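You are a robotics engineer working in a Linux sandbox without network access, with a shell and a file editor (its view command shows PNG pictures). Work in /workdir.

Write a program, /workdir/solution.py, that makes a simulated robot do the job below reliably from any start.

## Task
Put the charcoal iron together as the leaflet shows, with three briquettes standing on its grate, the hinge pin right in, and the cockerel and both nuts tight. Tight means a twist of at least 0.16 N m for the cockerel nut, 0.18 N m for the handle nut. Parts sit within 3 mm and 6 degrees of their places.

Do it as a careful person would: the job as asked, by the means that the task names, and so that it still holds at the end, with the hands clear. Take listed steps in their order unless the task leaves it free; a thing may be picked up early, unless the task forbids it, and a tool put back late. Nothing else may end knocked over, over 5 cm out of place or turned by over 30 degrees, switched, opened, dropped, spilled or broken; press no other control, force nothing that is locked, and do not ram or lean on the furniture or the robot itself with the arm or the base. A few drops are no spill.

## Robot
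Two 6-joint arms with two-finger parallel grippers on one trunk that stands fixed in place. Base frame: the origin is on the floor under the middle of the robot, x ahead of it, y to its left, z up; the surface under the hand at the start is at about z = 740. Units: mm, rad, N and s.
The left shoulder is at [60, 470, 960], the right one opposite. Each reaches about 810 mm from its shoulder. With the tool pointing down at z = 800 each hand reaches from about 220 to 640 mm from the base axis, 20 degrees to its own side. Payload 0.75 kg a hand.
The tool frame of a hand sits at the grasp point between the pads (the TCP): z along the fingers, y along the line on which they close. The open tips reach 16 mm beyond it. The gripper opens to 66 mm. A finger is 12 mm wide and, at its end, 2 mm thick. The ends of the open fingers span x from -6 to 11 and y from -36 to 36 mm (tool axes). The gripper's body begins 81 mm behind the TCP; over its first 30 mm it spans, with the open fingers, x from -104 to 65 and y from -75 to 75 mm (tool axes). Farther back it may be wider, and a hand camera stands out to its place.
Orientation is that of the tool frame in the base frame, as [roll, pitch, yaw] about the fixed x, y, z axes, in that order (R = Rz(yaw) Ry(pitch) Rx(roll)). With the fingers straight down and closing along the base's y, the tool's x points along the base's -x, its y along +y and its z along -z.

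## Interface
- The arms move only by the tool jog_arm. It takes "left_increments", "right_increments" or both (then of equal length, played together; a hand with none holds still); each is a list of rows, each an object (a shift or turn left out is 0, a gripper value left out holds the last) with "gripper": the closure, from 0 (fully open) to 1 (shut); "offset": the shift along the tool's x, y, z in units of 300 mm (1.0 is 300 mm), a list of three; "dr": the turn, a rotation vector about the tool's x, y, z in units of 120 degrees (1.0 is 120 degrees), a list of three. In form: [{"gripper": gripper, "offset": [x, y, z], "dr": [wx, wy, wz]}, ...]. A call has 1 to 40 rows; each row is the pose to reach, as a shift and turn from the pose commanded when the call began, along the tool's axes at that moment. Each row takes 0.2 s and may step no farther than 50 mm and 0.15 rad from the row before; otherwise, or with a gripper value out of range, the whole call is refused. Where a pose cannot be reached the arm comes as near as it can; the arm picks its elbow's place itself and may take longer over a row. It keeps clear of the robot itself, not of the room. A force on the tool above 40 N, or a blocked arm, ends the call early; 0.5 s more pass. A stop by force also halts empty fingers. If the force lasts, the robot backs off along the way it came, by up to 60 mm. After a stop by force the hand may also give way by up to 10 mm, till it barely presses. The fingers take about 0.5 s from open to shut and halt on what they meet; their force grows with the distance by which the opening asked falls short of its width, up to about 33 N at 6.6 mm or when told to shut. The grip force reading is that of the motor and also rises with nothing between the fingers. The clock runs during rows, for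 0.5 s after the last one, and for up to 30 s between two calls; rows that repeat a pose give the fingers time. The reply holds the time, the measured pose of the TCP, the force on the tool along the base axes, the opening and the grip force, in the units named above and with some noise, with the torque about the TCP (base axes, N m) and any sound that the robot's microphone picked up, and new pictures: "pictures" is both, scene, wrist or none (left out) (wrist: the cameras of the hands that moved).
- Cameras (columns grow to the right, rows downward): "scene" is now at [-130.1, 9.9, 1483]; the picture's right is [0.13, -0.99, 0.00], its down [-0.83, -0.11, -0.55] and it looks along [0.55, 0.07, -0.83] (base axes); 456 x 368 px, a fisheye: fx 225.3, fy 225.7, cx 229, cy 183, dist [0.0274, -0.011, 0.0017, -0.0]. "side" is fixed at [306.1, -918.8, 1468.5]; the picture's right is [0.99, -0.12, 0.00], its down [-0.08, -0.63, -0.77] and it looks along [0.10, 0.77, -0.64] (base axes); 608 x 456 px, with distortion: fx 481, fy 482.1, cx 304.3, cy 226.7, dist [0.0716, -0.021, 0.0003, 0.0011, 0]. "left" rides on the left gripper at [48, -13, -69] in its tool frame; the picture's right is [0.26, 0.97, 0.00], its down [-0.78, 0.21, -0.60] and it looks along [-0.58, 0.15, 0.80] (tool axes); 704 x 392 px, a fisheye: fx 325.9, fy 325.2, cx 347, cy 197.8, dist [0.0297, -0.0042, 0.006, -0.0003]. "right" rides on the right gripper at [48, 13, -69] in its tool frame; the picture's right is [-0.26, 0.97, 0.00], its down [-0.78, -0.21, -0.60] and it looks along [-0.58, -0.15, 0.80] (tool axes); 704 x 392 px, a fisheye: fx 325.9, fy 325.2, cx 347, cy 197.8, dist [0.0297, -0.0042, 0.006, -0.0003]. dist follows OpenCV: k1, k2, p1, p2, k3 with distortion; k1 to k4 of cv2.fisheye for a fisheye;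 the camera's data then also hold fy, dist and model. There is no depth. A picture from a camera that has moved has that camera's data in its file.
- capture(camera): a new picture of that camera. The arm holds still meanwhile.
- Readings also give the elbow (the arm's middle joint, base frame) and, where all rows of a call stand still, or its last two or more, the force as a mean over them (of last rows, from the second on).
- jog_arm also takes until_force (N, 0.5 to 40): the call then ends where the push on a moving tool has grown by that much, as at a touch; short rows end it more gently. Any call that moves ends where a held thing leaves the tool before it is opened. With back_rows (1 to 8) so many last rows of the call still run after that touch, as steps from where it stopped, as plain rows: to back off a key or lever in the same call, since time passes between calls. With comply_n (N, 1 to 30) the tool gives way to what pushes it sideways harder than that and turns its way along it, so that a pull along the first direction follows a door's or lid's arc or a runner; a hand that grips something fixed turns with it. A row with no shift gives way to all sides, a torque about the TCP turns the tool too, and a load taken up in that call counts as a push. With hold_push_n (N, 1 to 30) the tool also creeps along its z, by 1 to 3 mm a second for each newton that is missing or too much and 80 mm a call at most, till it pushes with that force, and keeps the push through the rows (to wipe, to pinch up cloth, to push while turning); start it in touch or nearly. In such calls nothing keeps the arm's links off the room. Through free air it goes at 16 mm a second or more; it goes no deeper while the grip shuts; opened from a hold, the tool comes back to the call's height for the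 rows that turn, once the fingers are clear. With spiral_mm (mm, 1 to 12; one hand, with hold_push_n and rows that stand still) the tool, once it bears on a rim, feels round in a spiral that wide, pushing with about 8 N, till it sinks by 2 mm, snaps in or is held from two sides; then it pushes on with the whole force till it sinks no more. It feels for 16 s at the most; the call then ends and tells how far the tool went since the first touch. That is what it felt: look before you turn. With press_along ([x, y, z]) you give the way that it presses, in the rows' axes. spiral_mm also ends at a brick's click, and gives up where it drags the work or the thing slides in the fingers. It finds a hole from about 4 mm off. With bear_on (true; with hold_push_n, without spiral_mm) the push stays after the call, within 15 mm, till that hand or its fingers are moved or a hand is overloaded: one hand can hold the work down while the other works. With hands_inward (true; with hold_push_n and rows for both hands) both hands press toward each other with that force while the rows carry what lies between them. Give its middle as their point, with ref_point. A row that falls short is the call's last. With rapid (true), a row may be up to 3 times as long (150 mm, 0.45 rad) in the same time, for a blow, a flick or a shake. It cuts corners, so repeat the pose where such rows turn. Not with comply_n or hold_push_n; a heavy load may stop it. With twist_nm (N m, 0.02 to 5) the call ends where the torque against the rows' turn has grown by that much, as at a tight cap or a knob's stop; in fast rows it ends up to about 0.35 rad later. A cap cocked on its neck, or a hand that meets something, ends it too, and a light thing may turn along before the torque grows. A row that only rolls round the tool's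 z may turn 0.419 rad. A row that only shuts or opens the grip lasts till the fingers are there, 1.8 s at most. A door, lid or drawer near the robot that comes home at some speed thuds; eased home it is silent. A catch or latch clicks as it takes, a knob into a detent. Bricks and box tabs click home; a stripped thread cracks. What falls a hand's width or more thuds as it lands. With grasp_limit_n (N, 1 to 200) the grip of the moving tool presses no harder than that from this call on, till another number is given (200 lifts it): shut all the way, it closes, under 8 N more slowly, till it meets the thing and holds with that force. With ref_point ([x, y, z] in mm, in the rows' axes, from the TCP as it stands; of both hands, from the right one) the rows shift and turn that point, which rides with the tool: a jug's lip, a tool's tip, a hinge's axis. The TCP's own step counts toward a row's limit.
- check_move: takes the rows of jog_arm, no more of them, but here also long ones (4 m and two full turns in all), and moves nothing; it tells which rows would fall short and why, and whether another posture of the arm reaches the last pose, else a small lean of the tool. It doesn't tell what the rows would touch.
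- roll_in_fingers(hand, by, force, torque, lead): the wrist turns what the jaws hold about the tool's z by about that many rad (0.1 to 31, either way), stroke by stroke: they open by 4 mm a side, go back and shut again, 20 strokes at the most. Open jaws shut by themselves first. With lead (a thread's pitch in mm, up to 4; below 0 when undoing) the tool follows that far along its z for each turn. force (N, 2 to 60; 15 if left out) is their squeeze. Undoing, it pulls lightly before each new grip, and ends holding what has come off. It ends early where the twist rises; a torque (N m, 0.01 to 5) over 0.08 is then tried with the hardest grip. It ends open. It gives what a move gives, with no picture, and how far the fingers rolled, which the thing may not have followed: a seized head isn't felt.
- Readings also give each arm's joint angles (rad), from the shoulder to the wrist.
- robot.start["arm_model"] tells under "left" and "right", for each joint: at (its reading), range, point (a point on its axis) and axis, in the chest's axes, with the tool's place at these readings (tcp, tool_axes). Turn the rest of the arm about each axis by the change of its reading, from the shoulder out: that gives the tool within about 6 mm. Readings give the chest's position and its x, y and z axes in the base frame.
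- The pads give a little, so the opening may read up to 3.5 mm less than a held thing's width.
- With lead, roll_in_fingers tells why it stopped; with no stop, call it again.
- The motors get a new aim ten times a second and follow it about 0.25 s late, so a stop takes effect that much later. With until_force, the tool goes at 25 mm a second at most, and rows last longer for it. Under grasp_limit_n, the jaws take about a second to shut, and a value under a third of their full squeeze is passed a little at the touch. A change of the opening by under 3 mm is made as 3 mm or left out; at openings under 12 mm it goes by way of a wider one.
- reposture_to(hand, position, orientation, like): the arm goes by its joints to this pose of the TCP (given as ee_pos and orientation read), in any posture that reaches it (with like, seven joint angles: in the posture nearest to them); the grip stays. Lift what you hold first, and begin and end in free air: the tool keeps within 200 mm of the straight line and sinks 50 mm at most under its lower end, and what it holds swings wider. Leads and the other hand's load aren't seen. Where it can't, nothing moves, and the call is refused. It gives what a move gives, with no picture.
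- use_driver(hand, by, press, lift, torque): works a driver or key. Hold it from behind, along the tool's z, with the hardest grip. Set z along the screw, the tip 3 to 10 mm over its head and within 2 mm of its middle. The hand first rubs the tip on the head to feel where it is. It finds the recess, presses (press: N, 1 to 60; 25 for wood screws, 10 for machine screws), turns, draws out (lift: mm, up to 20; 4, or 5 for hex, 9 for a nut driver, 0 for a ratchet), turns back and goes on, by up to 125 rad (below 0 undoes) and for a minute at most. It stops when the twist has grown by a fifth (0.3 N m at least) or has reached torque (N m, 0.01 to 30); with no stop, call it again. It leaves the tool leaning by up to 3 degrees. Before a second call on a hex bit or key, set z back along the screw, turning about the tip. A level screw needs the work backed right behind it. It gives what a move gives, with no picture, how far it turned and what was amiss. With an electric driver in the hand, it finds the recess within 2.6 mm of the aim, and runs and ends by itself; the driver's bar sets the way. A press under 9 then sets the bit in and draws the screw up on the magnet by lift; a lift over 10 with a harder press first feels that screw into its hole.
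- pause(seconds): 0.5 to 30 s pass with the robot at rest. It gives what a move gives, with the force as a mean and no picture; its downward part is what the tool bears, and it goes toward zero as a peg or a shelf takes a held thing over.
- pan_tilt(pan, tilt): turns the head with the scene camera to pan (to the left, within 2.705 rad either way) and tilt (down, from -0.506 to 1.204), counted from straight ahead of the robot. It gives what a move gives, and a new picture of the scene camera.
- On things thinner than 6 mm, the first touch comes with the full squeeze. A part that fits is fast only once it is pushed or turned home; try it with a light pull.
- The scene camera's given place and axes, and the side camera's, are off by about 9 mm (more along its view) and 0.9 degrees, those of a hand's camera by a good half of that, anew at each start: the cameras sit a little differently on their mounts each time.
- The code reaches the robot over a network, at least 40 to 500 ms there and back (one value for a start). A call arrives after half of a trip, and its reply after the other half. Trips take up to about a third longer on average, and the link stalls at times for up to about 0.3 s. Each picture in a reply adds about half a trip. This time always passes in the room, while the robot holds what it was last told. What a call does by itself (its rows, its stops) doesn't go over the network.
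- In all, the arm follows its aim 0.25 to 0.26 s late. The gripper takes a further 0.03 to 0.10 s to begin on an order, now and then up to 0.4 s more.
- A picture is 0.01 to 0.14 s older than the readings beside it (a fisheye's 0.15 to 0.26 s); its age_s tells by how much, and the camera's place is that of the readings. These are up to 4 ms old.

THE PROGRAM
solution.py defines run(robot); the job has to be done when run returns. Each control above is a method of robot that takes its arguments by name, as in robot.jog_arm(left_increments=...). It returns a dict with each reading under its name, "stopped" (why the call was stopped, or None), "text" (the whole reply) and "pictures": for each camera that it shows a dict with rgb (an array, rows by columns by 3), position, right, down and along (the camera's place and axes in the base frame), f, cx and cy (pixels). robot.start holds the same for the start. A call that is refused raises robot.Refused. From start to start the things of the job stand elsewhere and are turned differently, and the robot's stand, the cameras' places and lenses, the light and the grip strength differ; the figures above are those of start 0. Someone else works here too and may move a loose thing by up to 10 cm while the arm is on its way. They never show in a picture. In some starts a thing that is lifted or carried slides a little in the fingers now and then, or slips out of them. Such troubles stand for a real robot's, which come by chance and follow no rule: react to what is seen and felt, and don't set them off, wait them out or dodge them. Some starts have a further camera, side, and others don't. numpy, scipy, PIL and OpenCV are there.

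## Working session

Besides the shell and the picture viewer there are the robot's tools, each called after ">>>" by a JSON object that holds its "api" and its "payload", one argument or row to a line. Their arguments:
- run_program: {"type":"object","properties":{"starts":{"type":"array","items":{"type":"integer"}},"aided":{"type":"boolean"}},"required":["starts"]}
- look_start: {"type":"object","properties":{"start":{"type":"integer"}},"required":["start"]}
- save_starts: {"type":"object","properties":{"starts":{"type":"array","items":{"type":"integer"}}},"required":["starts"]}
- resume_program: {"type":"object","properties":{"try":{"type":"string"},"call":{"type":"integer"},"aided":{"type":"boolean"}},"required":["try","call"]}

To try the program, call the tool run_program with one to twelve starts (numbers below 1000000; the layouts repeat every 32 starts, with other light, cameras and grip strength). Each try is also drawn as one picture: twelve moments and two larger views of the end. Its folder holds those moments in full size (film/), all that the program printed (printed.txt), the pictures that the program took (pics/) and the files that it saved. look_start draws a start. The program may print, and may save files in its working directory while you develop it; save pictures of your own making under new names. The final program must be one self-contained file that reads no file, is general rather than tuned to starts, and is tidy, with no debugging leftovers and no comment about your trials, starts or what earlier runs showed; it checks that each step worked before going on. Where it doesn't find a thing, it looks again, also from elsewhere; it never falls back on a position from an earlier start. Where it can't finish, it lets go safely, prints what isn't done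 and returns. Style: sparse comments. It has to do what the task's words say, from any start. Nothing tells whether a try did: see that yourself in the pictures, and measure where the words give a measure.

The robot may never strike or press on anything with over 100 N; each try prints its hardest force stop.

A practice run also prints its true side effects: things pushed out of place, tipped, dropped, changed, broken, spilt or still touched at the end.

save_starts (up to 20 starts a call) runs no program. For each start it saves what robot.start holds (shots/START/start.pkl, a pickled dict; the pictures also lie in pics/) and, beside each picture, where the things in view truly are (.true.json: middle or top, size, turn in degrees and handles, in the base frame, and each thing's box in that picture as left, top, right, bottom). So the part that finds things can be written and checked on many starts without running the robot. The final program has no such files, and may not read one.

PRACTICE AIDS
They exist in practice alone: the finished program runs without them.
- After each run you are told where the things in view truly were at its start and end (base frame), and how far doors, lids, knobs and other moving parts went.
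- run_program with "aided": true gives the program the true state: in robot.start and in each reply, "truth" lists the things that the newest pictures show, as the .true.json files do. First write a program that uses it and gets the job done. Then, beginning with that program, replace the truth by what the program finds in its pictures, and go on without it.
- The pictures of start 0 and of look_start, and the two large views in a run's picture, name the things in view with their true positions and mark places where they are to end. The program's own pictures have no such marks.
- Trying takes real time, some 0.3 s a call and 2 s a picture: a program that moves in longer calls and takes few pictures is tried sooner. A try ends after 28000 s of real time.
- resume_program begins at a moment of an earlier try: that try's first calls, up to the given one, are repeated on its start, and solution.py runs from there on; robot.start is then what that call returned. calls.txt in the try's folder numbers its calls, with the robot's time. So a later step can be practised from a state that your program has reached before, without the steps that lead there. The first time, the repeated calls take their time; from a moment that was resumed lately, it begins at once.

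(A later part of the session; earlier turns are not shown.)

```bash
cd /workdir; cat src/k_job.py
```

```text
# The assembly

class Fitting:
    """A part on its way to its seat, turned by one of the turns that leave it the same."""

    def __init__(self, step, thing, same, body, lid):
        self.step, self.thing, self.same, self.arm = step, thing, same, thing.parent
        self.landmark = lid or body
        self.base = body if step.kind in (PIN, COCKEREL) else self.landmark
        self.origin = shift(z=-RIM * (self.base is lid))
        self.tight = self.slipped = False
        self.pushes, self.turned = 0, 0.0

    @property
    def hold(self):
        return inv(self.thing.local) if self.thing.parent is self.arm else self.thing.grip.T

    def place(self, out):
        return self.origin @ self.step.pose(out) @ self.same

    def aim(self, out):
        return self.base.pose @ self.place(out) @ self.hold

    def wind(self, roll):
        """Turns a nut about its stud so that the wrist holds it with this roll."""
        self.same = turn(Z, self.arm.side * self.arm.solve(self.aim(0))[0][5] / DEG - roll) @ self.same

    @property
    def tip(self):
        return inv(self.same @ self.hold) @ self.step.tip

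    @property
    def way_out(self):
        return self.base.pose[:3, :3] @ self.step.way_out

    @property
    def out(self):
        """How far the part is from its seat."""
        return ((self.thing.pose - self.base.pose @ self.place(0)) @ inv(self.same) @ self.step.tip)[:3, 3] @ self.way_out

    @property
    def near(self):
        """Whether the part is where it may stay in its seat if it slips."""
        offset = self.thing.centre - carry(self.base.pose @ self.place(0), self.thing.shape.centre)
        return norm(np.cross(offset, self.way_out)) < 20 and offset @ self.way_out < self.step.entry + 35 * self.way_out[2]

    @property
    def astray(self):
        """How far the held part is to the side of where it was sent."""
        return norm(np.cross(self.arm.miss(self.tip), self.way_out))


class Fitter(Hands):
    def require_hold(self, fit):
        if fit.step.kind not in STROKES and not well_held(fit.thing):
            raise Trouble(f"the {fit.step.kind.name} has turned in the fingers")

    def sight(self, fit, only=True):
        """Looks at the iron and at what the hand holds, and tells how well the iron shows, from 0 to 1."""
        seen = self.inspect(fit.arm, fit.landmark, only=only)
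        self.require_hold(fit)
        if only and fit.base is not fit.landmark:
            self.match(self.last_view, fit.base)
        return seen and self.last_view.seen[fit.landmark].score * self.last_view.seen[fit.landmark].share

    def peek(self, fit):
        """Looks at the iron from two sides, past the fingers and what they hold."""
        arm, seen = fit.arm, False
        moves = np.transpose(mesh(np.arange(-140, 141, 70), np.arange(-140, 141, 70), [25, 70]))
        posts = frame(moves) @ fit.aim(fit.step.entry + 25)
        free = (arm.solve(posts, arm.weight)[1] > 0.05) & (self.room(arm, posts, arm.gap, arm.held) > 15)
        worth = np.array([ok and self.visible(self.last_view, T, fit.landmark) for T, ok in zip(posts, free)])
        worth = worth / (1 + norm(moves, axis=1) / 300)
        for _ in range(2):
            best = worth.argmax()
            if worth[best] > 60:
                self.travel(arm, posts[best])
                seen |= self.sight(fit, False) > 0
            worth *= norm((moves - moves[best])[:, :2], axis=1) > 130
        return seen

    def watch(self, fit):
        """Has the other hand look from the side at the held part and the iron."""
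        worker, arm = fit.arm, self.other(fit.arm)
        point = fit.thing.pose[:3] @ inv(fit.same) @ fit.step.tip[:, 3]
        own = point - (worker.pose @ worker.mount)[:3, 3]
        self.screens = [(hand_shape(round(worker.gap), worker.side, carry(inv(worker.pose), worker.elbow)), worker.pose)]
        arm.grip(OPEN)
        view = self.snap(arm)

        def apart(T):
            return worker.side * carry(T - worker.pose, -HAND * Z)[1] > 170 and self.room(arm, T[None], OPEN)[0] > 35

        def worth(T):
            across = norm(np.cross(unit(own), unit(point - (T @ arm.mount)[:3, 3])))
            return across ** 2 * np.sqrt(self.visible(view, T, fit.thing) * self.visible(view, T, fit.landmark))

        posts = [T for far in (190, 260) for T in islice(filter(apart, self.outlooks(arm, point, far, slant=60)), 50)]
        post = max(posts, key=worth, default=None)
        if post is not None and worth(post) > 20:
            self.parked.discard(arm)
            self.go(arm, post, rest=3, pictures="wrist")
            worker.take(arm.reply)
            view = self.snap(arm)
            TRACE(self, 'watch', fit)
            if self.spot(view, fit.landmark):
                self.unsettle(fit.thing, 0.7, 1)
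                self.spot(view, fit.thing)
            TRACE(self, 'look', view, [fit.landmark, fit.thing], True)
            TRACE(self, 'watch', fit)
            self.park(arm)
            worker.take(arm.reply)
        self.screens = []

    def approach(self, fit):
        """Brings a held part to where it is about to mate."""
        arm, entry = fit.arm, fit.step.entry
        self.travel(arm, fit.aim(entry + 25))
        shown = self.sight(fit, False)
        hidden = shown < (0.25 if fit.landmark.kind is COVER or fit.step.kind is COVER else 0.11)
        if hidden:
            if not self.peek(fit) and not shown:
                self.lose(fit.base.root)
                raise Trouble("the iron is not where it was")
            self.go(arm, fit.aim(entry + 25), rest=3)
        for out in (13, 6.5):
            arm.tune()
            self.glide(arm, fit.aim(entry + out), 8, rest=3, pictures="wrist" if out < 10 or not hidden else "none")
            if not hidden:
                self.sight(fit)
            elif out < 10:
                self.inspect(arm, only=True)
        arm.tune()
        if fit.thing.fumbles or fit.step.kind is PIN:
            self.watch(fit)
            self.require_hold(fit)
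            self.back_off(fit, entry + 16)
        self.line_up(fit, entry + 3)

    def back_off(self, fit, out):
        """Takes a run-up, so that the joints' friction acts as it will on the way in."""
        for distance in (out, out - 6):
            self.glide(fit.arm, fit.aim(distance), 4)
            fit.arm.tune()

    def line_up(self, fit, out):
        """Comes to rest short of the seat, and does so anew till the soft joints stand where they should."""
        for attempt in range(4):
            if attempt:
                self.back_off(fit, out + 11)
            self.glide(fit.arm, fit.aim(out), 4)
            fit.arm.tune()
            TRACE(self, 'approach', fit.arm, fit.arm.miss(fit.tip))
            if fit.astray < 1.1 and abs(fit.out - out) < 2:
                return

    def feel(self, fit, out, radius):
        """Circles under a light push, so that the part finds its way in."""
        a = np.linspace(0, 6 * np.pi, 22)[1:]
        r = radius * np.interp(a, np.pi * np.array([0, 4, 5.4, 6]), [0.25, 1, 1, 0])
        u = unit(np.cross(fit.way_out, fit.base.pose[:3, 0]))
        circles = np.outer(r * np.cos(a), u) + np.outer(r * np.sin(a), np.cross(u, fit.way_out))
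        moves = frame(circles)
        if fit.step.kind is COVER and out < 11:  # its tongue is between the lugs, so only its nose can go sideways
            swings = shift(0.6 * r * np.sin(a)) @ turn(Z, r * np.cos(a) / FRONT_STUD / DEG)
            moves = fit.base.pose @ swings @ inv(fit.base.pose)
        fit.arm.play(fit.arm.solve(moves @ fit.aim(out))[0], rest=2)
        self.require_free(fit.arm)

    def slide(self, fit, start, end):
        """Pushes a held part along its way, at first by a short step, and tells how far from its seat it has got."""
        step, arm = fit.step, fit.arm
        second = max(start - min(step.stride, 4), end)
        slender = step.kind is PIN  # it turns in the fingers if it is pushed long against the lug
        for out in [start, *np.linspace(second, end, int(np.ceil((second - end) / step.stride)) + 1)]:
            self.glide(arm, fit.aim(out), 4 if out >= second else 0.3 * step.stride + 1)
            TRACE(self, 'slide', arm, out, arm.miss(fit.tip), fit.out - out)
            for radius in (2, 3.5)[:2 - slender]:
                if fit.out > out + 3:
                    self.feel(fit, max(out, fit.out - 5), radius)
                    self.glide(arm, fit.aim(max(out, fit.out - 5)), 4)
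                    TRACE(self, 'felt', arm, out, arm.miss(fit.tip), fit.out - out)
            if fit.astray > 5 and not slender:
                self.withdraw(fit, "went astray")
            if fit.out > out + 6 or (fit.out > out + 3.5 and (out == second or slender and out == start)):
                break
        return fit.out

    def withdraw(self, fit, why):
        fit.thing.fumbles += 1
        self.loosen(fit.thing, 1, 2)
        self.glide(fit.arm, fit.aim(fit.step.entry + 15), 8)
        raise Trouble(f"the {fit.step.kind.name} {why}")

    def push_home(self, fit, start):
        arm, step = fit.arm, fit.step
        out, near = self.slide(fit, start, step.drop or 4), step.drop + (7 if step.kind is BRIQUETTE else 3.5)
        for again in (False, True):
            if out < 9 and not step.drop and (out > near or not again):
                if again:
                    self.feel(fit, out - 5, 3.5)
                out = self.bear(arm, fit.aim(0), fit.tip, fit.way_out, (1, 3.5, 6, 8.5)[:3 if step.kind is PIN else 4])
        if out > near:
            self.withdraw(fit, f"stuck {out:.0f} mm from its seat")
        fit.slipped = arm.emptied
        self.let_go(arm, fit.thing.grip.release, fit.way_out)
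        self.attach(fit)
        self.rise(arm, 22 + step.entry * step.way_out[2])

    def attach(self, fit):
        """From here on the part counts as lying in its seat, in the grip that it was last held in."""
        kind, T = fit.step.kind, fit.same @ fit.hold @ inv(fit.thing.grip.T)
        fit.same = turn(Z, heading(T[:, 0])) if kind in STROKES else min(kind.same, key=lambda S: norm((S - T)[:3, :3]))
        fit.arm.held = None
        play = ((0.4, 0.5, 0.1), (0.05, 0.05, 0.3)) if kind is COVER else ((1, 1, 0.3), (0.2, 0.2, 0.7))
        self.put(fit.thing, fit.base, fit.place(0), *play)

    def screw(self, fit, degrees, **options):
        """Turns a held nut clockwise about its own axis, wherever in the fingers that lies."""
        arm = fit.arm
        arm.regain_step()
        start = forward(arm.side, arm.goal)
        axis = frame((start @ fit.tip)[:3, 3])
        turns = turn(Z, -np.linspace(0, degrees, int(abs(degrees) / 6) + 2)[1:])
        arm.play(arm.solve(axis @ turns @ inv(axis) @ start)[0], rest=2, **options)
        fit.wind(arm.wrist)

    def set_on_stud(self, fit):
        entry = fit.step.entry
        for radius in (0, 2, 3.5):
            if radius:
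                self.feel(fit, fit.out - 5, radius)
            self.bear(fit.arm, fit.aim(entry - 4), fit.tip, Z, np.arange(0, entry, 2.5))
            if fit.out < entry - 2 + radius / 3:
                return
        self.withdraw(fit, "did not go on its stud")

    def start_thread(self, fit):
        """Gives a nut a first turn, and tries with a light pull whether the thread has caught."""
        arm = fit.arm
        for push in (4.5, 7):
            self.glide(arm, fit.aim(fit.out - push), 4)
            self.screw(fit, WIND - arm.wrist, twist_nm=TWIST)
            cocked, out, there = arm.halted, fit.out, arm.pose
            self.glide(arm, shift(z=4.5) @ there, 3)
            TRACE(self, 'pulled', arm, cocked, out, fit.out - out)
            if not cocked and (fit.out < out + 2.2 or arm.force[2] < -11):
                return self.glide(arm, shift(z=-1) @ there, 3)
            self.screw(fit, -WIND - arm.wrist)
        self.withdraw(fit, "did not catch on its thread")

    def tighten(self, fit):
        """Turns a held nut stroke by stroke, at first briskly, till its twist has stopped the wrist twice running."""
        arm, thing = fit.arm, fit.thing
        (sweep, height, lift, opening), resisted, drift = STROKES[thing.kind], False, np.zeros(3)
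        self.attach(fit)
        for _ in range(int(360 / sweep * fit.step.entry)):
            arm.grip(opening)
            if arm.wrist > WIND - 50:
                self.rise(arm, lift, rest=0, pictures="none")
                arm.roll(-min(sweep, arm.wrist + WIND), rest=0, twist_nm=1.5 * TWIST)
                if arm.halted:
                    break
            fit.wind(arm.wrist)
            self.glide(arm, frame(drift) @ fit.aim(height), 10, rest=1)
            if arm.miss()[2] < -9:
                break
            self.close(arm, thing.kind, thing.grip)
            stroke = min(WIND - arm.wrist, sweep)
            fit.turned += stroke
            arm.roll(stroke, 21 if fit.turned < 3.6 * 360 and not resisted else 8, twist_nm=TWIST)
            TRACE(self, 'stroke', arm, arm.wrist, arm.miss(), str(arm.reply[arm.name + '_ft_torque']), arm.halted, drift)
            fit.wind(arm.wrist)
            thing.local, drift = fit.place(0), drift - 0.35 * arm.miss() * [1, 1, 0]
            before, resisted = resisted, "torque grew" in (arm.reply["stopped"] or "")
            fit.tight = before and resisted
            if fit.tight or (arm.halted and not resisted):
                break
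        arm.grip(opening)
        self.rise(arm, 20 + lift)
        self.unsettle(fit.base, 1.5, 1)

    def gauge(self, fit, limit):
        """How far from its seat a part is seen to be, from several sides if that seems too far; None if it is unseen."""
        arm, thing, views, out = fit.arm, fit.thing, [], None

        def suppose(guess):
            out, fit.same = guess
            self.put(thing, fit.base, frame(out * fit.step.way_out) @ fit.place(0), 1 + 2 * abs(fit.way_out),
                     (1.5, 1.5, 6 if thing.kind in STROKES else 1.5))
            seen = self.match(views[-1], thing, use=False)
            return seen.good * seen.score * seen.count / (seen.count + 30) - 0.04 * (out > 0)

        while len(views) < 3 and (out is None or out > limit):
            if views:
                posts = list(islice(self.outlooks(arm, thing.centre, 170, views, 40), 25))
                self.travel(arm, max(posts, key=lambda T: self.visible(views[-1], T, thing), default=arm.pose), OPEN)
            views.append(self.snap(arm))
            self.spot(views[-1], fit.landmark)
            turns = turn(Z, np.arange(0, 360 if thing.kind is COCKEREL and len(views) > 1 else 1, 15)) @ fit.same
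            suppose(max(product(np.arange(0, fit.step.entry + 5, 6), turns), key=suppose))
            seen = self.match(views[-1], thing)
            TRACE(self, 'look', views[-1], [thing], seen)
            TRACE(self, 'seated', thing, untwist(fit.origin @ inv(fit.place(0) @ inv(fit.step.seat @ fit.same)) @ thing.local @ inv(fit.place(0))) * [0, 0, 0, 1, 1, 1] + np.r_[((thing.local - fit.place(0)) @ inv(fit.same) @ fit.step.tip)[:3, 3], 0, 0, 0], seen)
            if seen.good and seen.score > 0.38:
                out = fit.out
        return out

    def retake_nut(self, fit):
        """Takes hold of a nut that stands on its stud, where the fingers have room and the wrist can turn."""
        def cost(hold):
            tools = LIFTS @ thing.pose @ hold[1] @ hold[0].T
            cramped = max(2 - self.room(arm, tools, hold[0].release, skip=[thing]).min(), 0)
            return abs(arm.side * arm.solve(tools[0])[0][5] + 1.2) + cramped + self.failures[arm, hold[0]]

        arm, thing, out = fit.arm, fit.thing, fit.out
        fit.same = turn(Z, heading((inv(fit.place(0)) @ thing.local)[:, 0])) @ fit.same
        self.put(thing, fit.base, fit.place(out), (0.3, 0.3, 1), (0.1, 0.1, 5))
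        self.grasp(thing, arm, *min(product([g for g in thing.kind.grips if g.final], thing.kind.same), key=cost))
        fit.wind(arm.wrist)

    def confirm(self, fit):
        """Tells whether a part that was let go is home. If not, it is taken again and pushed or turned on."""
        step, thing = fit.step, fit.thing
        limit = 1.5 if step.kind is PIN else step.drop + 2.5
        out = self.gauge(fit, limit)
        if out is None:
            self.lose(thing)
            self.recover_lost()
            if fit.slipped or step.kind not in self.missing():
                raise Trouble(f"the {step.kind.name} has fallen off")
            fit.thing = self.add(step.kind, np.eye(4), 0, 0)
            fit.thing.grip, thing = thing.grip, fit.thing
            self.attach(fit)
        home = out is None or out < limit + 2.5 * fit.pushes
        if home and (fit.tight or step.kind not in STROKES):
            self.attach(fit)
            self.match(self.last_view, thing)
            return True
        fit.pushes += 1
        if step.kind in STROKES:
            self.retake_nut(fit)
            if not fit.turned:
                self.start_thread(fit)
            self.tighten(fit)
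        else:
            self.grasp(thing, fit.arm, thing.grip, np.eye(4))
            self.push_home(fit, max(fit.out - 5, step.drop or 4))
        return False


class Job(Fitter):
    def __init__(self, robot):
        super().__init__(robot)
        self.surveyed, self.placed, self.bench, self.defied = False, False, None, Counter()
        self.fitted, self.latest, self.pending, self.examined, self.awkward = [], None, None, [], []
        self.setbacks = Trouble, ValueError, robot.Refused

    def body(self):
        body = self.need(BODY)
        for thing in self.fitted:
            if thing.parent not in self.things:
                thing.parent = body
        return body

    def goal(self, kind, body_pose):
        return body_pose @ next(step for step in STEPS[len(self.fitted):] if step.kind is kind).seat

    def clear_away(self, thing, body_pose):
        """Sets a thing down where it is out of the way."""
        for _ in range(6):
            chain = self.plan(thing, self.goal(thing.kind, body_pose))
            TRACE(self, 'plan', thing, chain)
            if thing.parent:
                self.set_down(thing, chain[1].pose if chain else self.anywhere(thing))
                if not chain or len(chain) == 2 or thing not in self.things:
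                    return
            elif chain:
                self.take(thing, chain[0])
            else:
                raise Trouble(f"the {thing.kind.name} cannot be moved aside")

    def place_body(self):
        """Takes one step toward having the body where both arms can work on it; true once it is there."""
        for arm in self.arms:
            if arm.held:
                self.clear_away(arm.held, self.body().pose)
        body = self.body()
        if self.bench is None:
            self.bench = self.bench_costs(STEPS[max(len(self.fitted), COVER_STEP + 1):])
            if not self.lidded():
                later = np.minimum(self.bench, 2 + minimum_filter(self.bench, (7, 19, 1), mode="nearest"))
                self.bench = later + self.bench_costs(STEPS[len(self.fitted):COVER_STEP + 1])
        steps = STEPS[len(self.fitted):None if self.lidded() else COVER_STEP + 1]
        risk = np.isinf(self.work_costs(steps, shift(*mesh([-3, 3], [-3, 3])) @ body.pose)).mean()
        self.bench += risk ** 2 * spoilt([body.pose], 18, 12)
        moves = self.plan_drags(body.pose, self.bench + spoilt(self.awkward))
        TRACE(self, 'drags', body, moves)
        end = moves[-1].path[-1] if moves else body.pose
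        self.reserved = [carry(T, BODY.shape.corners * [1.1, 1.3, 1]) for move in moves for T in move.path]
        crowds = [[t for i, t in enumerate(self.loose_things()) if move.crowd >> i & 1] for move in moves]
        hemmed = self.hemmed_in(end) if self.lidded() else []
        self.reserved.append(carry(end, WIDE_BERTH if hemmed else ELBOW_ROOM))
        movable = next((t for crowd in [*crowds, hemmed] for t in crowd if self.plan(t, self.goal(t.kind, end))), None)
        self.defied.update(() if movable else {t for crowd in crowds for t in crowd})
        stuck = [t for crowd in crowds for t in crowd if t in crowds[0] or self.defied[t] > 2]
        if movable:
            self.clear_away(movable, end)
        elif stuck:
            self.stuck += stuck
        elif hemmed and not moves and len(self.awkward) < 3:
            self.awkward.append(body.pose)
        else:
            self.stuck = [t for t in self.stuck if moves and self.defied[t] > 2]
            if not moves:
                self.defied.clear()
                return True
            self.drag(body, moves[0])
        return False

    def make_way(self, step, thing):
        """Does something about a part that no way leads from to its seat."""
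        body = self.body()
        goal = body.pose @ step.seat
        others = [t for t in self.loose_things() if t is not thing]
        for link in self.plan(thing, goal, body.pose @ step.way @ inv(goal), others) or ():
            for other in others:
                if link.gaps[other] < 1.5:
                    self.reserved.append(carry(other.pose, other.shape.corners))
                    return self.clear_away(other, body.pose)
        if thing in self.examined and thing.kind in (SHIELD, HANDLE) and not self.within_reach(thing):
            return self.rake(thing)
        if thing in self.examined and step.number <= SHIELD_STEP:
            self.awkward.append(body.pose)
            self.placed, self.bench = False, None
        self.examined.append(thing)
        self.margin = -1
        self.examine(thing)
        raise Trouble(f"no way was found to bring the {step.kind.name} to its seat")

    def advance(self, step):
        """Takes one step toward having a part in its seat."""
        thing, body = self.need(step.kind), self.body()
        goal = body.pose @ step.seat
        way = body.pose @ step.way @ inv(goal)
        chain = self.plan(thing, goal, way)
        TRACE(self, 'plan', thing, chain)
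        if chain is None and thing.parent:
            self.clear_away(thing, body.pose)
        elif chain is None:
            self.make_way(step, thing)
        elif thing.parent is None:
            self.take(thing, chain[0])
        elif len(chain) > 2:
            self.set_down(thing, chain[1].pose)
        else:
            self.fit(Fitting(step, thing, chain[1].same, body, self.lidded()))

    def fit(self, fit):
        self.latest = fit
        if fit.step.kind in STROKES:
            fit.wind(-WIND)
            self.approach(fit)
            self.set_on_stud(fit)
            self.start_thread(fit)
            self.pending = fit
            self.tighten(fit)
        else:
            self.approach(fit)
            self.pending = fit
            self.push_home(fit, fit.step.entry - 5)

    def act(self):
        """Does the next thing that there is to do."""
        if not self.surveyed:
            self.first_survey()
            self.surveyed = True
        elif self.pending:
            if self.confirm(self.pending):
                self.fitted.append(self.pending.thing)
                self.pending, self.margin = None, MARGIN
                if self.fitted[-1].kind is COVER:
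                    self.placed, self.bench = False, None
        elif not self.placed:
            self.placed = self.place_body()
        else:
            self.advance(STEPS[len(self.fitted)])

    def recover(self):
        self.screens = []
        for body in self.all(BODY):
            self.unsettle(body, 2, 1.5)
        for arm in self.arms:
            if arm.emptied:
                fit = self.latest
                if fit and fit.thing is arm.held and fit.near:
                    self.pending, fit.slipped = fit, True
                    self.attach(fit)
                else:
                    self.lose(arm.held)
                arm.grip(20)
        if self.pending and self.pending.thing.parent is not self.pending.base:
            self.pending = None

    def work(self):
        """Tells whether all steps were done; each gets a limited number of actions and second tries."""
        actions, troubles = Counter(), Counter()
        while (done := len(self.fitted)) < len(STEPS) and actions[done] < 60 and troubles[done] < 12:
            TRACE(self, 'step')
            actions[done] += 1
            try:
                self.act()
            except self.setbacks as trouble:
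                print("Trying again:", trouble)
                troubles[done] += 5 if isinstance(trouble, Missing) else 1
                self.recover()
        return done == len(STEPS)

    def retire(self):
        """Puts down whatever is still held, and takes the hands away."""
        for arm in self.arms:
            for attempt in range(4):
                with suppress(*self.setbacks):
                    self.recover()
                    if arm.held and attempt < 2:
                        self.clear_away(arm.held, self.body().pose)
                    elif arm.held:
                        self.set_down(arm.held, self.anywhere(arm.held))
                    self.park(arm)


def run(robot):
    job = Job(robot)
    finished = job.work()
    job.retire()
    if finished:
        print("The iron is put together.")
    else:
        print("Not done:", ", ".join(step.kind.name for step in STEPS[len(job.fitted):]))
```

```bash
cd /workdir; cat src/i_plan.py
```

```text
# Planning grips, and where the heavy body is dragged to

LIFTS = shift(z=np.array([0, 12, 30, 55]))
FIRST_LOOK = shift(z=40), shift(z=-65)
BENCH = np.arange(290, 460, 15), np.arange(-210, 151, 15), np.arange(-180, 180, 12)
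UNCHECKED = 0.7
BERTH = 110  # nearer to the iron, a loose thing may be hard to get at
RELAY = {COVER: 16, SHIELD: 16, GRATE: 6}  # what it costs to set a part down and take it anew
FOOTING, GYRATION = np.array([95.0, 0, 0]), 65.0


def effort(arm, tools, opening, weight=0.0):
    """What tool poses cost by reach, lean and view, apart from the things around; infinite if impossible."""
    cost = np.full(tools.shape[:-2], np.inf)
    sane = (tools[..., 2, 2] < -0.3) & (abs(tools[..., 2, 1]) < 0.55)
    T = tools[sane]
    q, slack = arm.solve(T, weight)
    w = opening / 2 + 2
    P = carry(T, [(-1.5, w, 16), (-1.5, -w, 16), (8.4, w, 16), (8.4, -w, 16), (67, 13 * arm.side, -57), (-109, 0, -89),
                  (-109, 0, -150), (-29, 78, -78), (-29, -78, -78), (29, 78, -78), (29, -78, -78)])
    platform = np.maximum(P[..., 0] - 185, P[..., 2] - 835).min(-1)
    clear = np.minimum(P[..., 2].min(-1) - TABLE, platform)
    sight = T[:, 2, :3] @ [-0.45, 0, 0.89]
    cost[sane] = np.where((slack > 0.02) & (clear > 0.3), 0.1 / (abs(slack) + 0.05) + 2 * (1 + T[:, 2, 2])
                          + 0.7 * (1 + sight) + 0.03 * abs(q[:, 5]) + np.maximum(2 - platform / 8, 0), np.inf)
    return cost


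def well_held(thing):
    """Whether a held part may go to its seat without being set down and taken anew."""
    slip = untwist(inv(thing.grip.pads) @ thing.local @ thing.pads)
    mm, degrees = (5, 7) if thing.kind in STROKES else (7, 25)
    return thing.kind in RELAY or (thing.fumbles < 2 and norm(slip[:3]) < mm and norm(slip[3:]) < degrees * DEG)


def cheapest_chain(cost, grip_cost, fee, ending):
    """The cheapest places and grips, in turn, from place 0 to an ending, with up to three stops."""
    after, options, plans = ending, [], []
    for _ in range(4):
        put = (cost + after[:, None]).argmin(0)
        onward = cost + grip_cost + cost[put, np.arange(len(put))] + after[put]
        options.insert(0, (onward.argmin(1), put))
        chain, place = [], 0
        for grips, places in options:
            chain += [(place, grips[place]), (places[grips[place]], grips[place])]
            place = chain[-1][0]
        plans.append((onward[0].min(), chain))
        after = fee + onward.min(1)
    return min(plans, key=lambda plan: plan[0])


def footprint(P):
    """Roughly the distance of points, in the iron's frame, from the body as seen from above."""
    rear = np.where(P[..., 2] > 10, -22, 0)
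    return np.maximum(abs(P[..., 1]) - half_width(P[..., 0]), np.maximum(rear - P[..., 0], P[..., 0] - 220))


@lru_cache(None)
def pulls(x, y):
    """How the body slides, step by step, when it is pulled in various directions at a point, and which of these push.

    A grip near the middle can steer it.
    """
    arm = np.array([x, y, 0]) - FOOTING
    middle = norm(arm) < 30
    aside, steer = mesh(np.arange(-180, 180, 15), [-0.0015, 0, 0.0015]) if middle else (np.arange(-105, 106, 15), 0)
    v = turn(Z, heading(arm) + aside)[:, :3, 0]
    spin = np.outer(steer, Z) if middle else np.cross(arm, v) / GYRATION ** 2
    step = twist(15 * np.c_[v, spin] / norm(v + np.cross(spin, arm), axis=1)[:, None])
    paths = frame(FOOTING) @ np.stack([np.linalg.matrix_power(step, n) for n in range(1, 17)], 1) @ frame(-FOOTING)
    return paths, (steer != 0) if middle else abs(aside) > 90


def spoilt(poses, mm=50, degrees=30):
    """What it costs to leave the body near poses in which it could not be worked on."""
    x, y, yaw = np.meshgrid(*BENCH, indexing="ij")
    return sum(12 * np.exp(-((x - p[0]) ** 2 + (y - p[1]) ** 2) / mm ** 2 - (wrap(yaw - heading(T[:, 0])) / degrees) ** 2)
               for T in poses for p in [carry(T, FOOTING)])


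class Planner(Shop):
    def __init__(self, robot):
        super().__init__(robot)
        self.reserved, self.shunned, self.stuck, self.failures = [], [], [], Counter()

    def loose_things(self):
        return [t for t in self.things if t.parent is None and t.kind not in (*FIXED, BODY, SHIELD) and t not in self.stuck]

    def lidded(self):
        return next((lid for lid in self.all(COVER) if isinstance(lid.parent, Thing)), None)

    def spots(self, thing):
        """Free poses on the table where a thing could be set down, and what each costs."""
        free = np.uint8(self.inland > 16)
        for P in self.reserved + self.shunned + [carry(t.pose, t.shape.corners) for t in self.things if t is not thing]:
            cv2.fillConvexPoly(free, cv2.convexHull(np.int32(cell_of(P).round())), 0)
        space = np.uint8(np.minimum(CELL * cv2.distanceTransform(free, cv2.DIST_L2, 3), 255))
        places = shift(*mesh(np.arange(280, 640, 30), np.arange(-540, 541, 30)), TABLE)
        places = places[pick(space, cell_of(places[:, :3, 3])) * 255 > 18]
        poses, fees = [], []
        rests = thing.kind.rests + thing.kind.tumbles[:thing.kind in self.fallen]
        for rank, (rest, period) in enumerate(r for r in rests if carry(r[0], thing.shape.corners)[:, 2].min() < 1):
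            T = (places[:, None] @ turn(Z, np.arange(0, period, 30)) @ rest).reshape(-1, 4, 4)
            room = 255 * pick(space, cell_of(carry(T, thing.shape.skin(15)))).min(1)
            poses.append(T[room > 12])
            fees.append(1.5 + (rank > 0) + 8 / room[room > 12] + norm(carry(poses[-1], thing.shape.centre) - thing.centre, axis=1) / 500)
        return np.concatenate(poses), np.concatenate(fees)

    def anywhere(self, thing):
        """A pose low over a free spot, for a thing that is held so that it cannot be stood on the table."""
        arm = thing.parent
        places = np.unique(carry(self.spots(thing)[0], thing.shape.centre)[:, :2].round(-1), axis=0)
        height = TABLE + 1 + max(16, carry(thing.local, thing.shape.corners)[:, 2].max())
        tools = (shift(*places.T, height)[:, None] @ attitude(np.arange(0, 360, 45))).reshape(-1, 4, 4)
        tools = tools[np.argsort(effort(arm, tools, arm.gap, arm.weight))[:150]]
        gaps = self.gaps(arm, tools, arm.gap + 10, thing)
        return tools[np.minimum(np.min([gap for key, gap in gaps.items() if key], 0), 20).argmax()] @ thing.local

    def hindrance(self, arm, thing, pose, grip, way, skip):
        """What the things around add to the cost of a grip at a pose, and the gaps to them."""
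        tool = pose @ grip.T
        tools = way @ tool
        q, slack = arm.solve(tools, thing.kind.weight)
        slack[-1] += 0.06 * (way is not LIFTS and self.margin < MARGIN)
        if slack.min() < 0.01 or abs(np.diff(q, axis=0)).max() > 1.5:
            return np.inf, {}
        if way is LIFTS:
            tools = np.concatenate([tools, [FIRST_LOOK[0] @ tool @ FIRST_LOOK[1]]])
        gaps = {key: gap.min() for key, gap in self.gaps(arm, tools, grip.release, skip=[thing]).items()}
        least = min(gap + 1.5 * (key is None or key in self.all(BOARD) + self.all(STAND)) + 6 * (key is None) for key, gap in gaps.items() if key not in skip)
        needed = 1.5 if grip in thing.kind.grips else -0.5
        return np.inf if least < needed or gaps[None] < needed - 1.3 else 2.5 * max(1 - least / 10, 0) ** 2 + 0.05 / (slack.min() + 0.05), gaps

    @lru_cache(None)
    def grips(self, kind, arm):
        """The grips in which the hand keeps off the part itself."""
        return [g for g in kind.grips if min(
            separation(shape, g.T[None], 4, kind.shape, np.eye(4))[0] - margin
            for shape, margin in ((finger_shape(g.opening), 0.2), (palm_shape(arm.side), 2))) > 0]

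    def within_reach(self, thing):
        return any(np.isfinite(effort(arm, LIFTS[:, None] @ thing.pose @ thing.kind.same @ grip.T, grip.opening).max(0)).any()
                   for arm in self.arms for grip in self.grips(thing.kind, arm))

    def plan(self, thing, goal, way=None, skip=()):
        """The grips and puts that take a thing to its goal or, if no way in is given, aside to wait for that."""
        kind = thing.kind
        holds = [(arm, grip) for arm in self.arms for grip in self.grips(kind, arm)]
        grip_cost = [grip.cost + self.failures[arm, grip] for arm, grip in holds]
        if thing.parent:
            holds.append((thing.parent, Grip(inv(thing.local), thing.grip.width, thing.grip.final and well_held(thing))))
            grip_cost.append(0)
        for stops in (False, True)[way is None:]:
            spots, fees = self.spots(thing) if stops else (np.zeros((0, 4, 4)), np.zeros(0))
            poses = np.concatenate([[thing.pose, goal], spots])[:, None] @ kind.same
            cost = np.stack([effort(arm, poses @ grip.T, grip.opening, kind.weight) for arm, grip in holds], -1)
            cost[1, :, [not grip.final for _, grip in holds]] = np.inf
            cost, checked = cost + UNCHECKED, {}
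            if thing.parent:
                cost[0], cost[0, 0, -1], checked[0, 0, len(holds) - 1] = np.inf, 0, {}
            least, fee = cost.min(1), np.r_[np.inf, np.inf, fees]
            ending = np.r_[np.inf, 0, fees + np.inf]
            if way is None:
                ending = fee + (least + np.minimum(least[1], 2 + RELAY.get(kind, 3)))[:, :len(holds) - bool(thing.parent)].min(1)
            for _ in range(500):
                total, chain = cheapest_chain(least, np.array(grip_cost), fee, ending)
                chain = [(place, cost[place, :, hold].argmin(), hold) for place, hold in chain]
                fresh = [link for link in chain if link not in checked]
                if total > (40 if stops else 6.5):
                    break
                if not fresh:
                    return [SimpleNamespace(arm=holds[h][0], grip=holds[h][1], same=kind.same[s], pose=poses[p, s],
                                            gaps=checked[p, s, h]) for p, s, h in chain]
                p, s, h = fresh[0]
                extra, checked[p, s, h] = self.hindrance(holds[h][0], thing, poses[p, s], holds[h][1], way if p == 1 else LIFTS, skip)
                cost[p, s, h] += extra - UNCHECKED
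                least[p, h] = cost[p, :, h].min()
        return None

    def hemmed_in(self, pose):
        """The loose things near this pose of the body that could not be fetched once the iron has grown."""
        real, found = self.things, []
        for thing in self.loose_things():
            if footprint(carry(inv(pose), thing.centre)) < BERTH:
                step = [s for s in STEPS if s.kind is thing.kind][-1]
                self.things = [t for t in real if t is thing or t.kind in FIXED] + [Thing(BODY, pose, None)]
                self.things += [Thing(s.kind, pose @ s.seat, None) for s in STEPS[COVER_STEP:step.number]]
                found += [thing] * (self.plan(thing, pose @ step.seat, pose @ step.way @ inv(pose @ step.seat)) is None)
                self.things = real
        return found

    def work_costs(self, steps, poses):
        """What these steps of the assembly would cost with the body at each of these poses."""
        total = np.zeros(len(poses))
        for step in sorted(steps, key=lambda s: s.kind not in (COVER, SHIELD, PIN)):
            kind, live = step.kind, np.isfinite(total)
            built = [(BODY.shape, np.eye(4))] + [(s.kind.shape, s.seat) for s in STEPS[:step.number]]
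            things = [t for t in self.all(kind) if t.parent is None]
            costs = []
            for arm in self.arms:
                grips = np.array([g.T for g in self.grips(kind, arm) if g.final])
                pick_up = np.mean([np.minimum(effort(arm, (t.pose @ kind.same)[:, None] @ grips, 30, kind.weight).min(0), 1 + RELAY.get(kind, 3))
                                   for t in things] or np.zeros((1, len(grips))), 0)
                holds = step.way[0] @ kind.same[::1 + len(kind.same) // 20, None] @ grips
                holds, pick_up = holds.reshape(-1, 4, 4), np.tile(pick_up, len(holds))
                hand = finger_shape(kind.grips[0].release), palm_shape(arm.side)
                use = np.flatnonzero((holds[:, 2, 2] < (-0.9 if kind in (SHORT_SLEEVE, LONG_SLEEVE) else -0.3))
                                     & (np.min([separation(part, holds, 8, *other) for part in hand for other in built], 0) > 1.5))
                use = use[::1 + len(use) // 14]
                tools = poses[live, None, None] @ np.stack([holds[use], step.way[-1] @ inv(step.way[0]) @ holds[use]])
                costs.append((effort(arm, tools, 30, kind.weight).max(1) + pick_up[use]).min(1))
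            total[live] += np.min(costs, 0)
        return total

    def bench_costs(self, steps):
        """The same for a grid of poses, of which those at the fringe of a good region cost more."""
        x, y, yaw = mesh(*BENCH)
        poses = shift(x, y, TABLE) @ turn(Z, yaw) @ frame(-FOOTING)
        free, total = self.obstruction(poses)[0] > 12, np.full(len(poses), np.inf)
        total[free] = self.work_costs(steps, poses[free])
        total = (total - min(total.min(), 999)).reshape([len(r) for r in BENCH])
        return total + 0.4 * uniform_filter(np.minimum(total, 20), 3, mode=("nearest", "nearest", "wrap"))

    def obstruction(self, poses):
        """For poses of the body: the room from the table's edge and what must stay, and the loose things too near."""
        loose, back = self.loose_things(), inv(poses)
        room = 255 * pick(self.inland, cell_of(carry(poses, np.c_[mirrored(STATIONS[::2], WIDTHS[::2]), np.zeros(8)]))).min(-1) + 2
        crowd = np.zeros(room.shape, int)
        for thing in self.things:
            if thing.root.kind is not BODY:
                P = carry(thing.pose, thing.shape.skin(14))
                P = P[P[:, 2] < TABLE + 110]
                P[:, 2] = TABLE + 30 * (thing.kind is not BOARD)
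                near = norm((carry(poses, FOOTING) - thing.centre)[..., :2], axis=-1) < thing.shape.radius + 150
                gap = np.full(room.shape, 99.0)
                gap[near] = footprint(carry(back[near], np.unique((P / 8).round(), axis=0) * 8)).min(-1)
                if thing in loose:
                    crowd |= (gap < 20) << loose.index(thing)
                else:
                    room = np.minimum(room, gap)
        return room, crowd

    def drags(self, pose, banned):
        """The single drags of the body from a pose, with their costs and the loose things in their way."""
        found, least = [], min(self.obstruction(pose[None])[0][0] - 1, 12)
        for arm in self.arms:
            best = {}
            for grip in [LUMP] if self.lidded() else self.grips(BODY, arm):
                if (arm, grip) not in banned and np.isfinite(effort(arm, LIFTS @ pose @ grip.T, grip.opening)).all():
                    best.setdefault(tuple(carry(grip.T, [3.4, 0, 7])[:2].round()), []).append(grip)
            for point, grips in best.items():
                paths, awkward = pose @ pulls(*point)[0], pulls(*point)[1]
                tools = paths @ np.array([g.T for g in grips])[:, None, None]
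                q, slack = arm.solve(LIFTS[-1] @ tools)
                jumps = abs(np.diff(q, axis=2, prepend=q[:, :, :1])).max(-1) > 1
                cost = np.maximum.accumulate(np.where(jumps | (slack < 0.02), np.inf, effort(arm, tools, 15)), 2)
                room, crowd = self.obstruction(paths)
                crowd, which = np.bitwise_or.accumulate(crowd, 1), cost.argmin(0)
                cost = cost.min(0) + 1 + 0.03 * np.arange(16) + 0.6 * awkward[:, None]
                found += [SimpleNamespace(arm=arm, grip=grips[which[i, n]], path=paths[i, :n + 1], cost=cost[i, n], crowd=crowd[i, n])
                          for i, n in np.argwhere(np.isfinite(cost) & (np.minimum.accumulate(room, 1) > least))]
        return found

    def plan_drags(self, pose, bench):
        """The drags, if any, that are worth their cost."""
        banned = {key for key, n in self.failures.items() if n > 1.2}
        x, y, yaw = mesh(*BENCH)
        good = np.argsort(bench.ravel())[:400:2]

        def worth(poses):
            at = np.c_[carry(poses, FOOTING)[:, :2], heading(poses[..., 0])]
            cell = np.int32(((at - [r[0] for r in BENCH]) / [15, 15, 12]).round()) % [999, 999, 30]
            there = np.where((cell < bench.shape).all(1), bench[tuple(np.minimum(cell, np.array(bench.shape) - 1).T)], np.inf)
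            way = np.hypot(at[:, :1] - x[good], at[:, 1:2] - y[good]) / 60 + abs(wrap(at[:, 2:] - yaw[good])) / 40
            return there, (bench.ravel()[good] + way).min(1)

        beam = [(0.0, 0, [], pose)]
        best = worth(pose[None])[0][0] - 0.8, []
        for _ in range(4):
            reached = [(cost + d.cost + 1.5 * int(d.crowd & ~crowd).bit_count(), crowd | d.crowd, steps + [d], d.path[-1])
                       for cost, crowd, steps, start in beam if cost + 1.3 < best[0] for d in self.drags(start, banned)]
            if not reached:
                break
            costs, (there, hope) = np.array([r[0] for r in reached]), worth(np.array([r[3] for r in reached]))
            best = min(best, ((costs + there).min(), reached[(costs + there).argmin()][2]), key=lambda plan: plan[0])
            beam = []
            for i in np.argsort(costs + hope):
                if all(norm((reached[i][3] - other[3])[:2] @ [[0, 200], [0, 0], [0, 0], [1, 1]], axis=0).max() > 50 for other in beam):
                    beam.append(reached[i])
                if len(beam) == 6:
                    break
        if not np.isfinite(best[0]):
            raise Trouble("no way was found to bring the body within reach")
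        return best[1]
```

```bash
cd /workdir; cat src/j_hands.py
```

```text
# Taking parts and putting them down

class Hands(Planner):
    def glide(self, arm, T, step=12, **options):
        arm.regain_step()
        arm.glide(T, step, **options)
        self.require_free(arm)

    def rise(self, arm, height, rest=3, pictures="wrist"):
        arm.regain_step()
        self.glide(arm, shift(z=height) @ forward(arm.side, arm.goal), 11, rest=rest, pictures=pictures)

    def spread_for(self, arm, thing, grip, tool):
        """How wide the fingers may stand round a thing."""
        gaps = self.gaps(arm, LIFTS @ tool, grip.opening, skip=[thing])
        return grip.opening if min(gap.min() for key, gap in gaps.items() if key) > 1.5 else grip.release

    def reach(self, thing, arm, grip, same):
        """Brings the open fingers round a thing."""
        def aim(height=0):
            return shift(z=height) @ thing.pose @ same @ grip.T

        first = FIRST_LOOK[0] @ aim() @ FIRST_LOOK[1]
        self.failures[arm, grip] += 0.7
        self.travel(arm, first, OPEN if self.room(arm, first[None], OPEN)[0] > 5 else grip.opening)
        if not self.look(arm, thing):
            self.lose(thing.root)
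            raise Trouble(f"the {thing.kind.name} is not where it was")
        for height in (28, 12):
            opening = self.spread_for(arm, thing, grip, aim())
            if arm.solve(LIFTS @ aim())[1].min() < 0 or self.room(arm, LIFTS @ aim(), opening, skip=[thing]).min() < -0.8:
                raise Trouble(f"there is no room to grip the {thing.kind.name}")
            arm.tune()
            self.glide(arm, aim(height), 20, opening=opening, rest=3, pictures="wrist")
            self.look(arm, thing, only=True)
            if thing not in self.last_view.seen and thing.root.kind is not BODY and self.failures[arm, grip] < 1:
                self.rise(arm, 40, pictures="none")
                raise Trouble(f"the {thing.kind.name} seems to have moved")
        for height in (4, 0):
            arm.tune()
            self.glide(arm, aim(height), 5)
        TRACE(self, 'reached', arm, arm.miss(grip.pads))
        miss = arm.miss(grip.pads)
        if norm(miss - max(miss[2], 0) / 2 * Z) > 3.5:
            self.rise(arm, 30)
            raise Trouble(f"the fingers did not get round the {thing.kind.name}")
        if grip.skims:
            self.bear(arm, aim(), PAD, Z, (3, 5, 7, 9))

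    def close(self, arm, kind, grip):
        arm.grip(0, grasp_limit_n=kind.squeeze)
        TRACE(self, 'close', arm, grip)
        if arm.halted or not -4.5 < arm.gap - grip.width < 3:
            arm.grip(max(grip.opening, min(arm.gap + 6, OPEN)))
            self.rise(arm, 30)
            raise Trouble(f"the {kind.name} was not gripped well")

    def grasp(self, thing, arm, grip, same):
        self.reach(thing, arm, grip, same)
        self.close(arm, thing.kind, grip)
        pads = same @ grip.T @ grip.pads
        off = untwist(inv(arm.pose @ grip.pads) @ thing.pose @ pads) * [1, 0, 1, 0, 1, 0]
        play = ((0.7, 0.15, 0.7), (0.5, 1, 0.12)) if thing.kind is COVER else ((0.7, 0.3, 0.7), (1, 2, 1))
        self.put(thing, arm, grip.pads @ twist(off) @ inv(pads), *play)
        arm.held, arm.width, thing.grip, thing.pads, thing.fumbles = thing, arm.gap, grip, pads, 0

    def lift(self, arm):
        """Raises what the hand has taken, and draws it out from under whatever overhangs it."""
        tool = forward(arm.side, arm.goal)
        asides = [np.zeros(3), *(32 * turn(Z, np.arange(0, 360, 45))[:, :3, 0])]
        ways = [frame([12 * Z + aside / 2, *(aside + np.outer(np.arange(12, 110, 12), Z))]) @ tool for aside in asides]
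        rooms = [min(self.room(arm, way, arm.gap, arm.held).min(), 6, 99 * arm.solve(way[:5])[1].min() + 5) for way in ways]
        best = np.argmax(rooms)
        if rooms[0] < 0 and rooms[best] > 2:
            self.rise(arm, 12, 0, "none")
            self.glide(arm, ways[best][1], 8, rest=0)
            self.rise(arm, 43)
        else:
            self.rise(arm, 55)

    def take(self, thing, link):
        self.grasp(thing, link.arm, link.grip, link.same)
        self.lift(link.arm)
        self.inspect(link.arm)
        self.failures[link.arm, link.grip] -= 0.7

    def inspect(self, arm, *wanted, only=False):
        """Looks at what the hand holds, and at other things."""
        if arm.emptied:
            raise Trouble(f"the {arm.held.kind.name} slipped out")
        return self.look(arm, *wanted, only=only)

    def bear(self, arm, aim, point, way_out, depths=(1, 3.5, 6, 8.5, 11)):
        """Moves on in small steps till the load bears on something, and tells how far short of the aim that is."""
        short = np.inf
        for depth in depths:
            self.glide(arm, frame(-depth * way_out) @ aim, 4)
            before, short = short, (arm.pose @ point - aim @ point)[:3, 3] @ way_out
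            if before - short < 1 and short + depth > 1.8:
                break
        TRACE(self, 'bear', arm, short, arm.miss(point))
        return short

    def let_go(self, arm, opening, way_out):
        """Takes most of the push off what the hand holds and opens the fingers."""
        push = min(arm.miss() @ way_out + 3 - 2 * way_out[2], 0)
        self.glide(arm, frame(-push * way_out) @ forward(arm.side, arm.goal), 4, rest=1)
        arm.grip(opening)
        arm.held = None

    def set_down(self, thing, pose):
        arm = thing.parent

        def aim(height=0):
            return shift(z=height) @ pose @ inv(thing.local)

        self.travel(arm, aim(40))
        self.inspect(arm)
        if min(gap[0] for key, gap in self.gaps(arm, aim()[None], thing.grip.release, thing).items() if key) < -1:
            self.shunned.append(carry(pose, thing.shape.corners))
            raise Trouble(f"the place for the {thing.kind.name} is taken")
        for height in (14, 5):
            arm.tune()
            self.glide(arm, aim(height))
        if not -15 < self.bear(arm, aim(), PAD, Z, np.arange(1, 20, 2.5)) < 7:
            self.shunned.append(carry(pose, thing.shape.corners))
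            self.rise(arm, 50)
            raise Trouble(f"the {thing.kind.name} did not come down on the table")
        rest = frame((arm.pose @ thing.local - pose)[:3, 3] * [1, 1, 0]) @ pose
        self.let_go(arm, self.spread_for(arm, thing, thing.grip, aim()), Z)
        self.put(thing, None, rest, (2, 2, 0.4), (0.3, 0.3, 3))
        self.rise(arm, 50)
        if not self.look(arm, thing):
            self.lose(thing)

    def rake(self, thing):
        """Hooks the nearer end of a long thing with the shut fingers, and swings it toward the arm."""
        arm = self.arms[int(thing.centre[1] < 0)]
        inward = unit((shoulder(arm.side) - thing.centre) * [1, 1, 0])
        yaw, lean = mesh(range(0, 360, 90), range(15, 48, 4))
        tools = attitude(heading(-inward) + yaw, lean, heading(-inward)) @ shift(-3.4, 0, -16)
        for height in (60, 20, 0):
            along, across = (axis * np.sign(axis @ inward) for axis in thing.pose[:3, :2].T)
            tip = thing.centre + (thing.shape.half[0] - 18) * along - (thing.shape.half[1] + 12) * across - 6 * Z
            ways = frame(tip + [60 * Z, 0 * Z, 55 * across, 55 * across + 50 * Z])[:, None] @ tools
            free = np.min([self.room(arm, T, 0, skip=[thing]) for T in ways], 0) > 2
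            best = (free & (arm.solve(ways)[1].min(0) > 0.02)).argmax()
            if not free[best] or arm.solve(ways[:, best])[1].min() < 0.02:
                raise Trouble(f"the {thing.kind.name} is out of reach")
            if height == 60:
                self.travel(arm, ways[0, best], 0)
                self.look(arm, thing)
                tools = tools[best, None]
            else:
                arm.tune()
                self.glide(arm, shift(z=height) @ ways[1, 0])
        self.glide(arm, ways[2, 0], 6)
        self.glide(arm, frame(-6 * across) @ ways[2, 0])
        self.rise(arm, 50)
        self.lose(thing)

    def drag(self, body, move):
        arm, grip = move.arm, move.grip
        path = inv(body.pose) @ move.path
        top = self.lidded() or body
        self.reach(top, arm, grip, inv(top.pose) @ body.pose)
        self.close(arm, BODY, grip)
        hold = inv(body.pose) @ forward(arm.side, arm.goal)
        tools = np.concatenate([[body.pose], body.pose @ path]) @ hold
        tools = np.concatenate([blend(a, b, [0.5, 1]) for a, b in zip(tools, tools[1:])])
        arm.play(arm.solve(tools)[0], rest=2)
        for _ in range(2):
            TRACE(self, 'drag', arm)
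            lag = (tools[-1] - arm.pose)[:3, 3] * [1, 1, 0]
            if not arm.halted and 5 < norm(lag) and norm(arm.miss() + lag) < 75:
                arm.glide(frame(lag) @ forward(arm.side, arm.goal), 7)
        T = arm.pose @ inv(hold)
        point = carry(hold, grip.pads[:3, 3]) * [1, 1, 0]
        T = shift(*carry(T, point)[:2], TABLE) @ turn(Z, heading(T[:, 0])) @ frame(-point)
        self.put(body, None, T, (3, 3, 0.4), (0.2, 0.2, 0.5))
        A = adjoint(frame(point))
        self.P[body.slot, body.slot] += A @ spread(0, (0, 0, 7)) @ A.T
        arm.glide(T @ hold, 7)
        arm.grip(grip.opening + 6)
        self.rise(arm, 60)
        seen = self.look(arm, top)
        self.travel(arm, next(self.outlooks(arm, top.pose[:3] @ np.r_[FOOTING, 1], 240), arm.pose), OPEN)
        if not self.look(arm, top) and not seen:
            self.lose(body)
        TRACE(self, 'dragged', body, move, T)
        self.failures[arm, grip] -= 0.7
```

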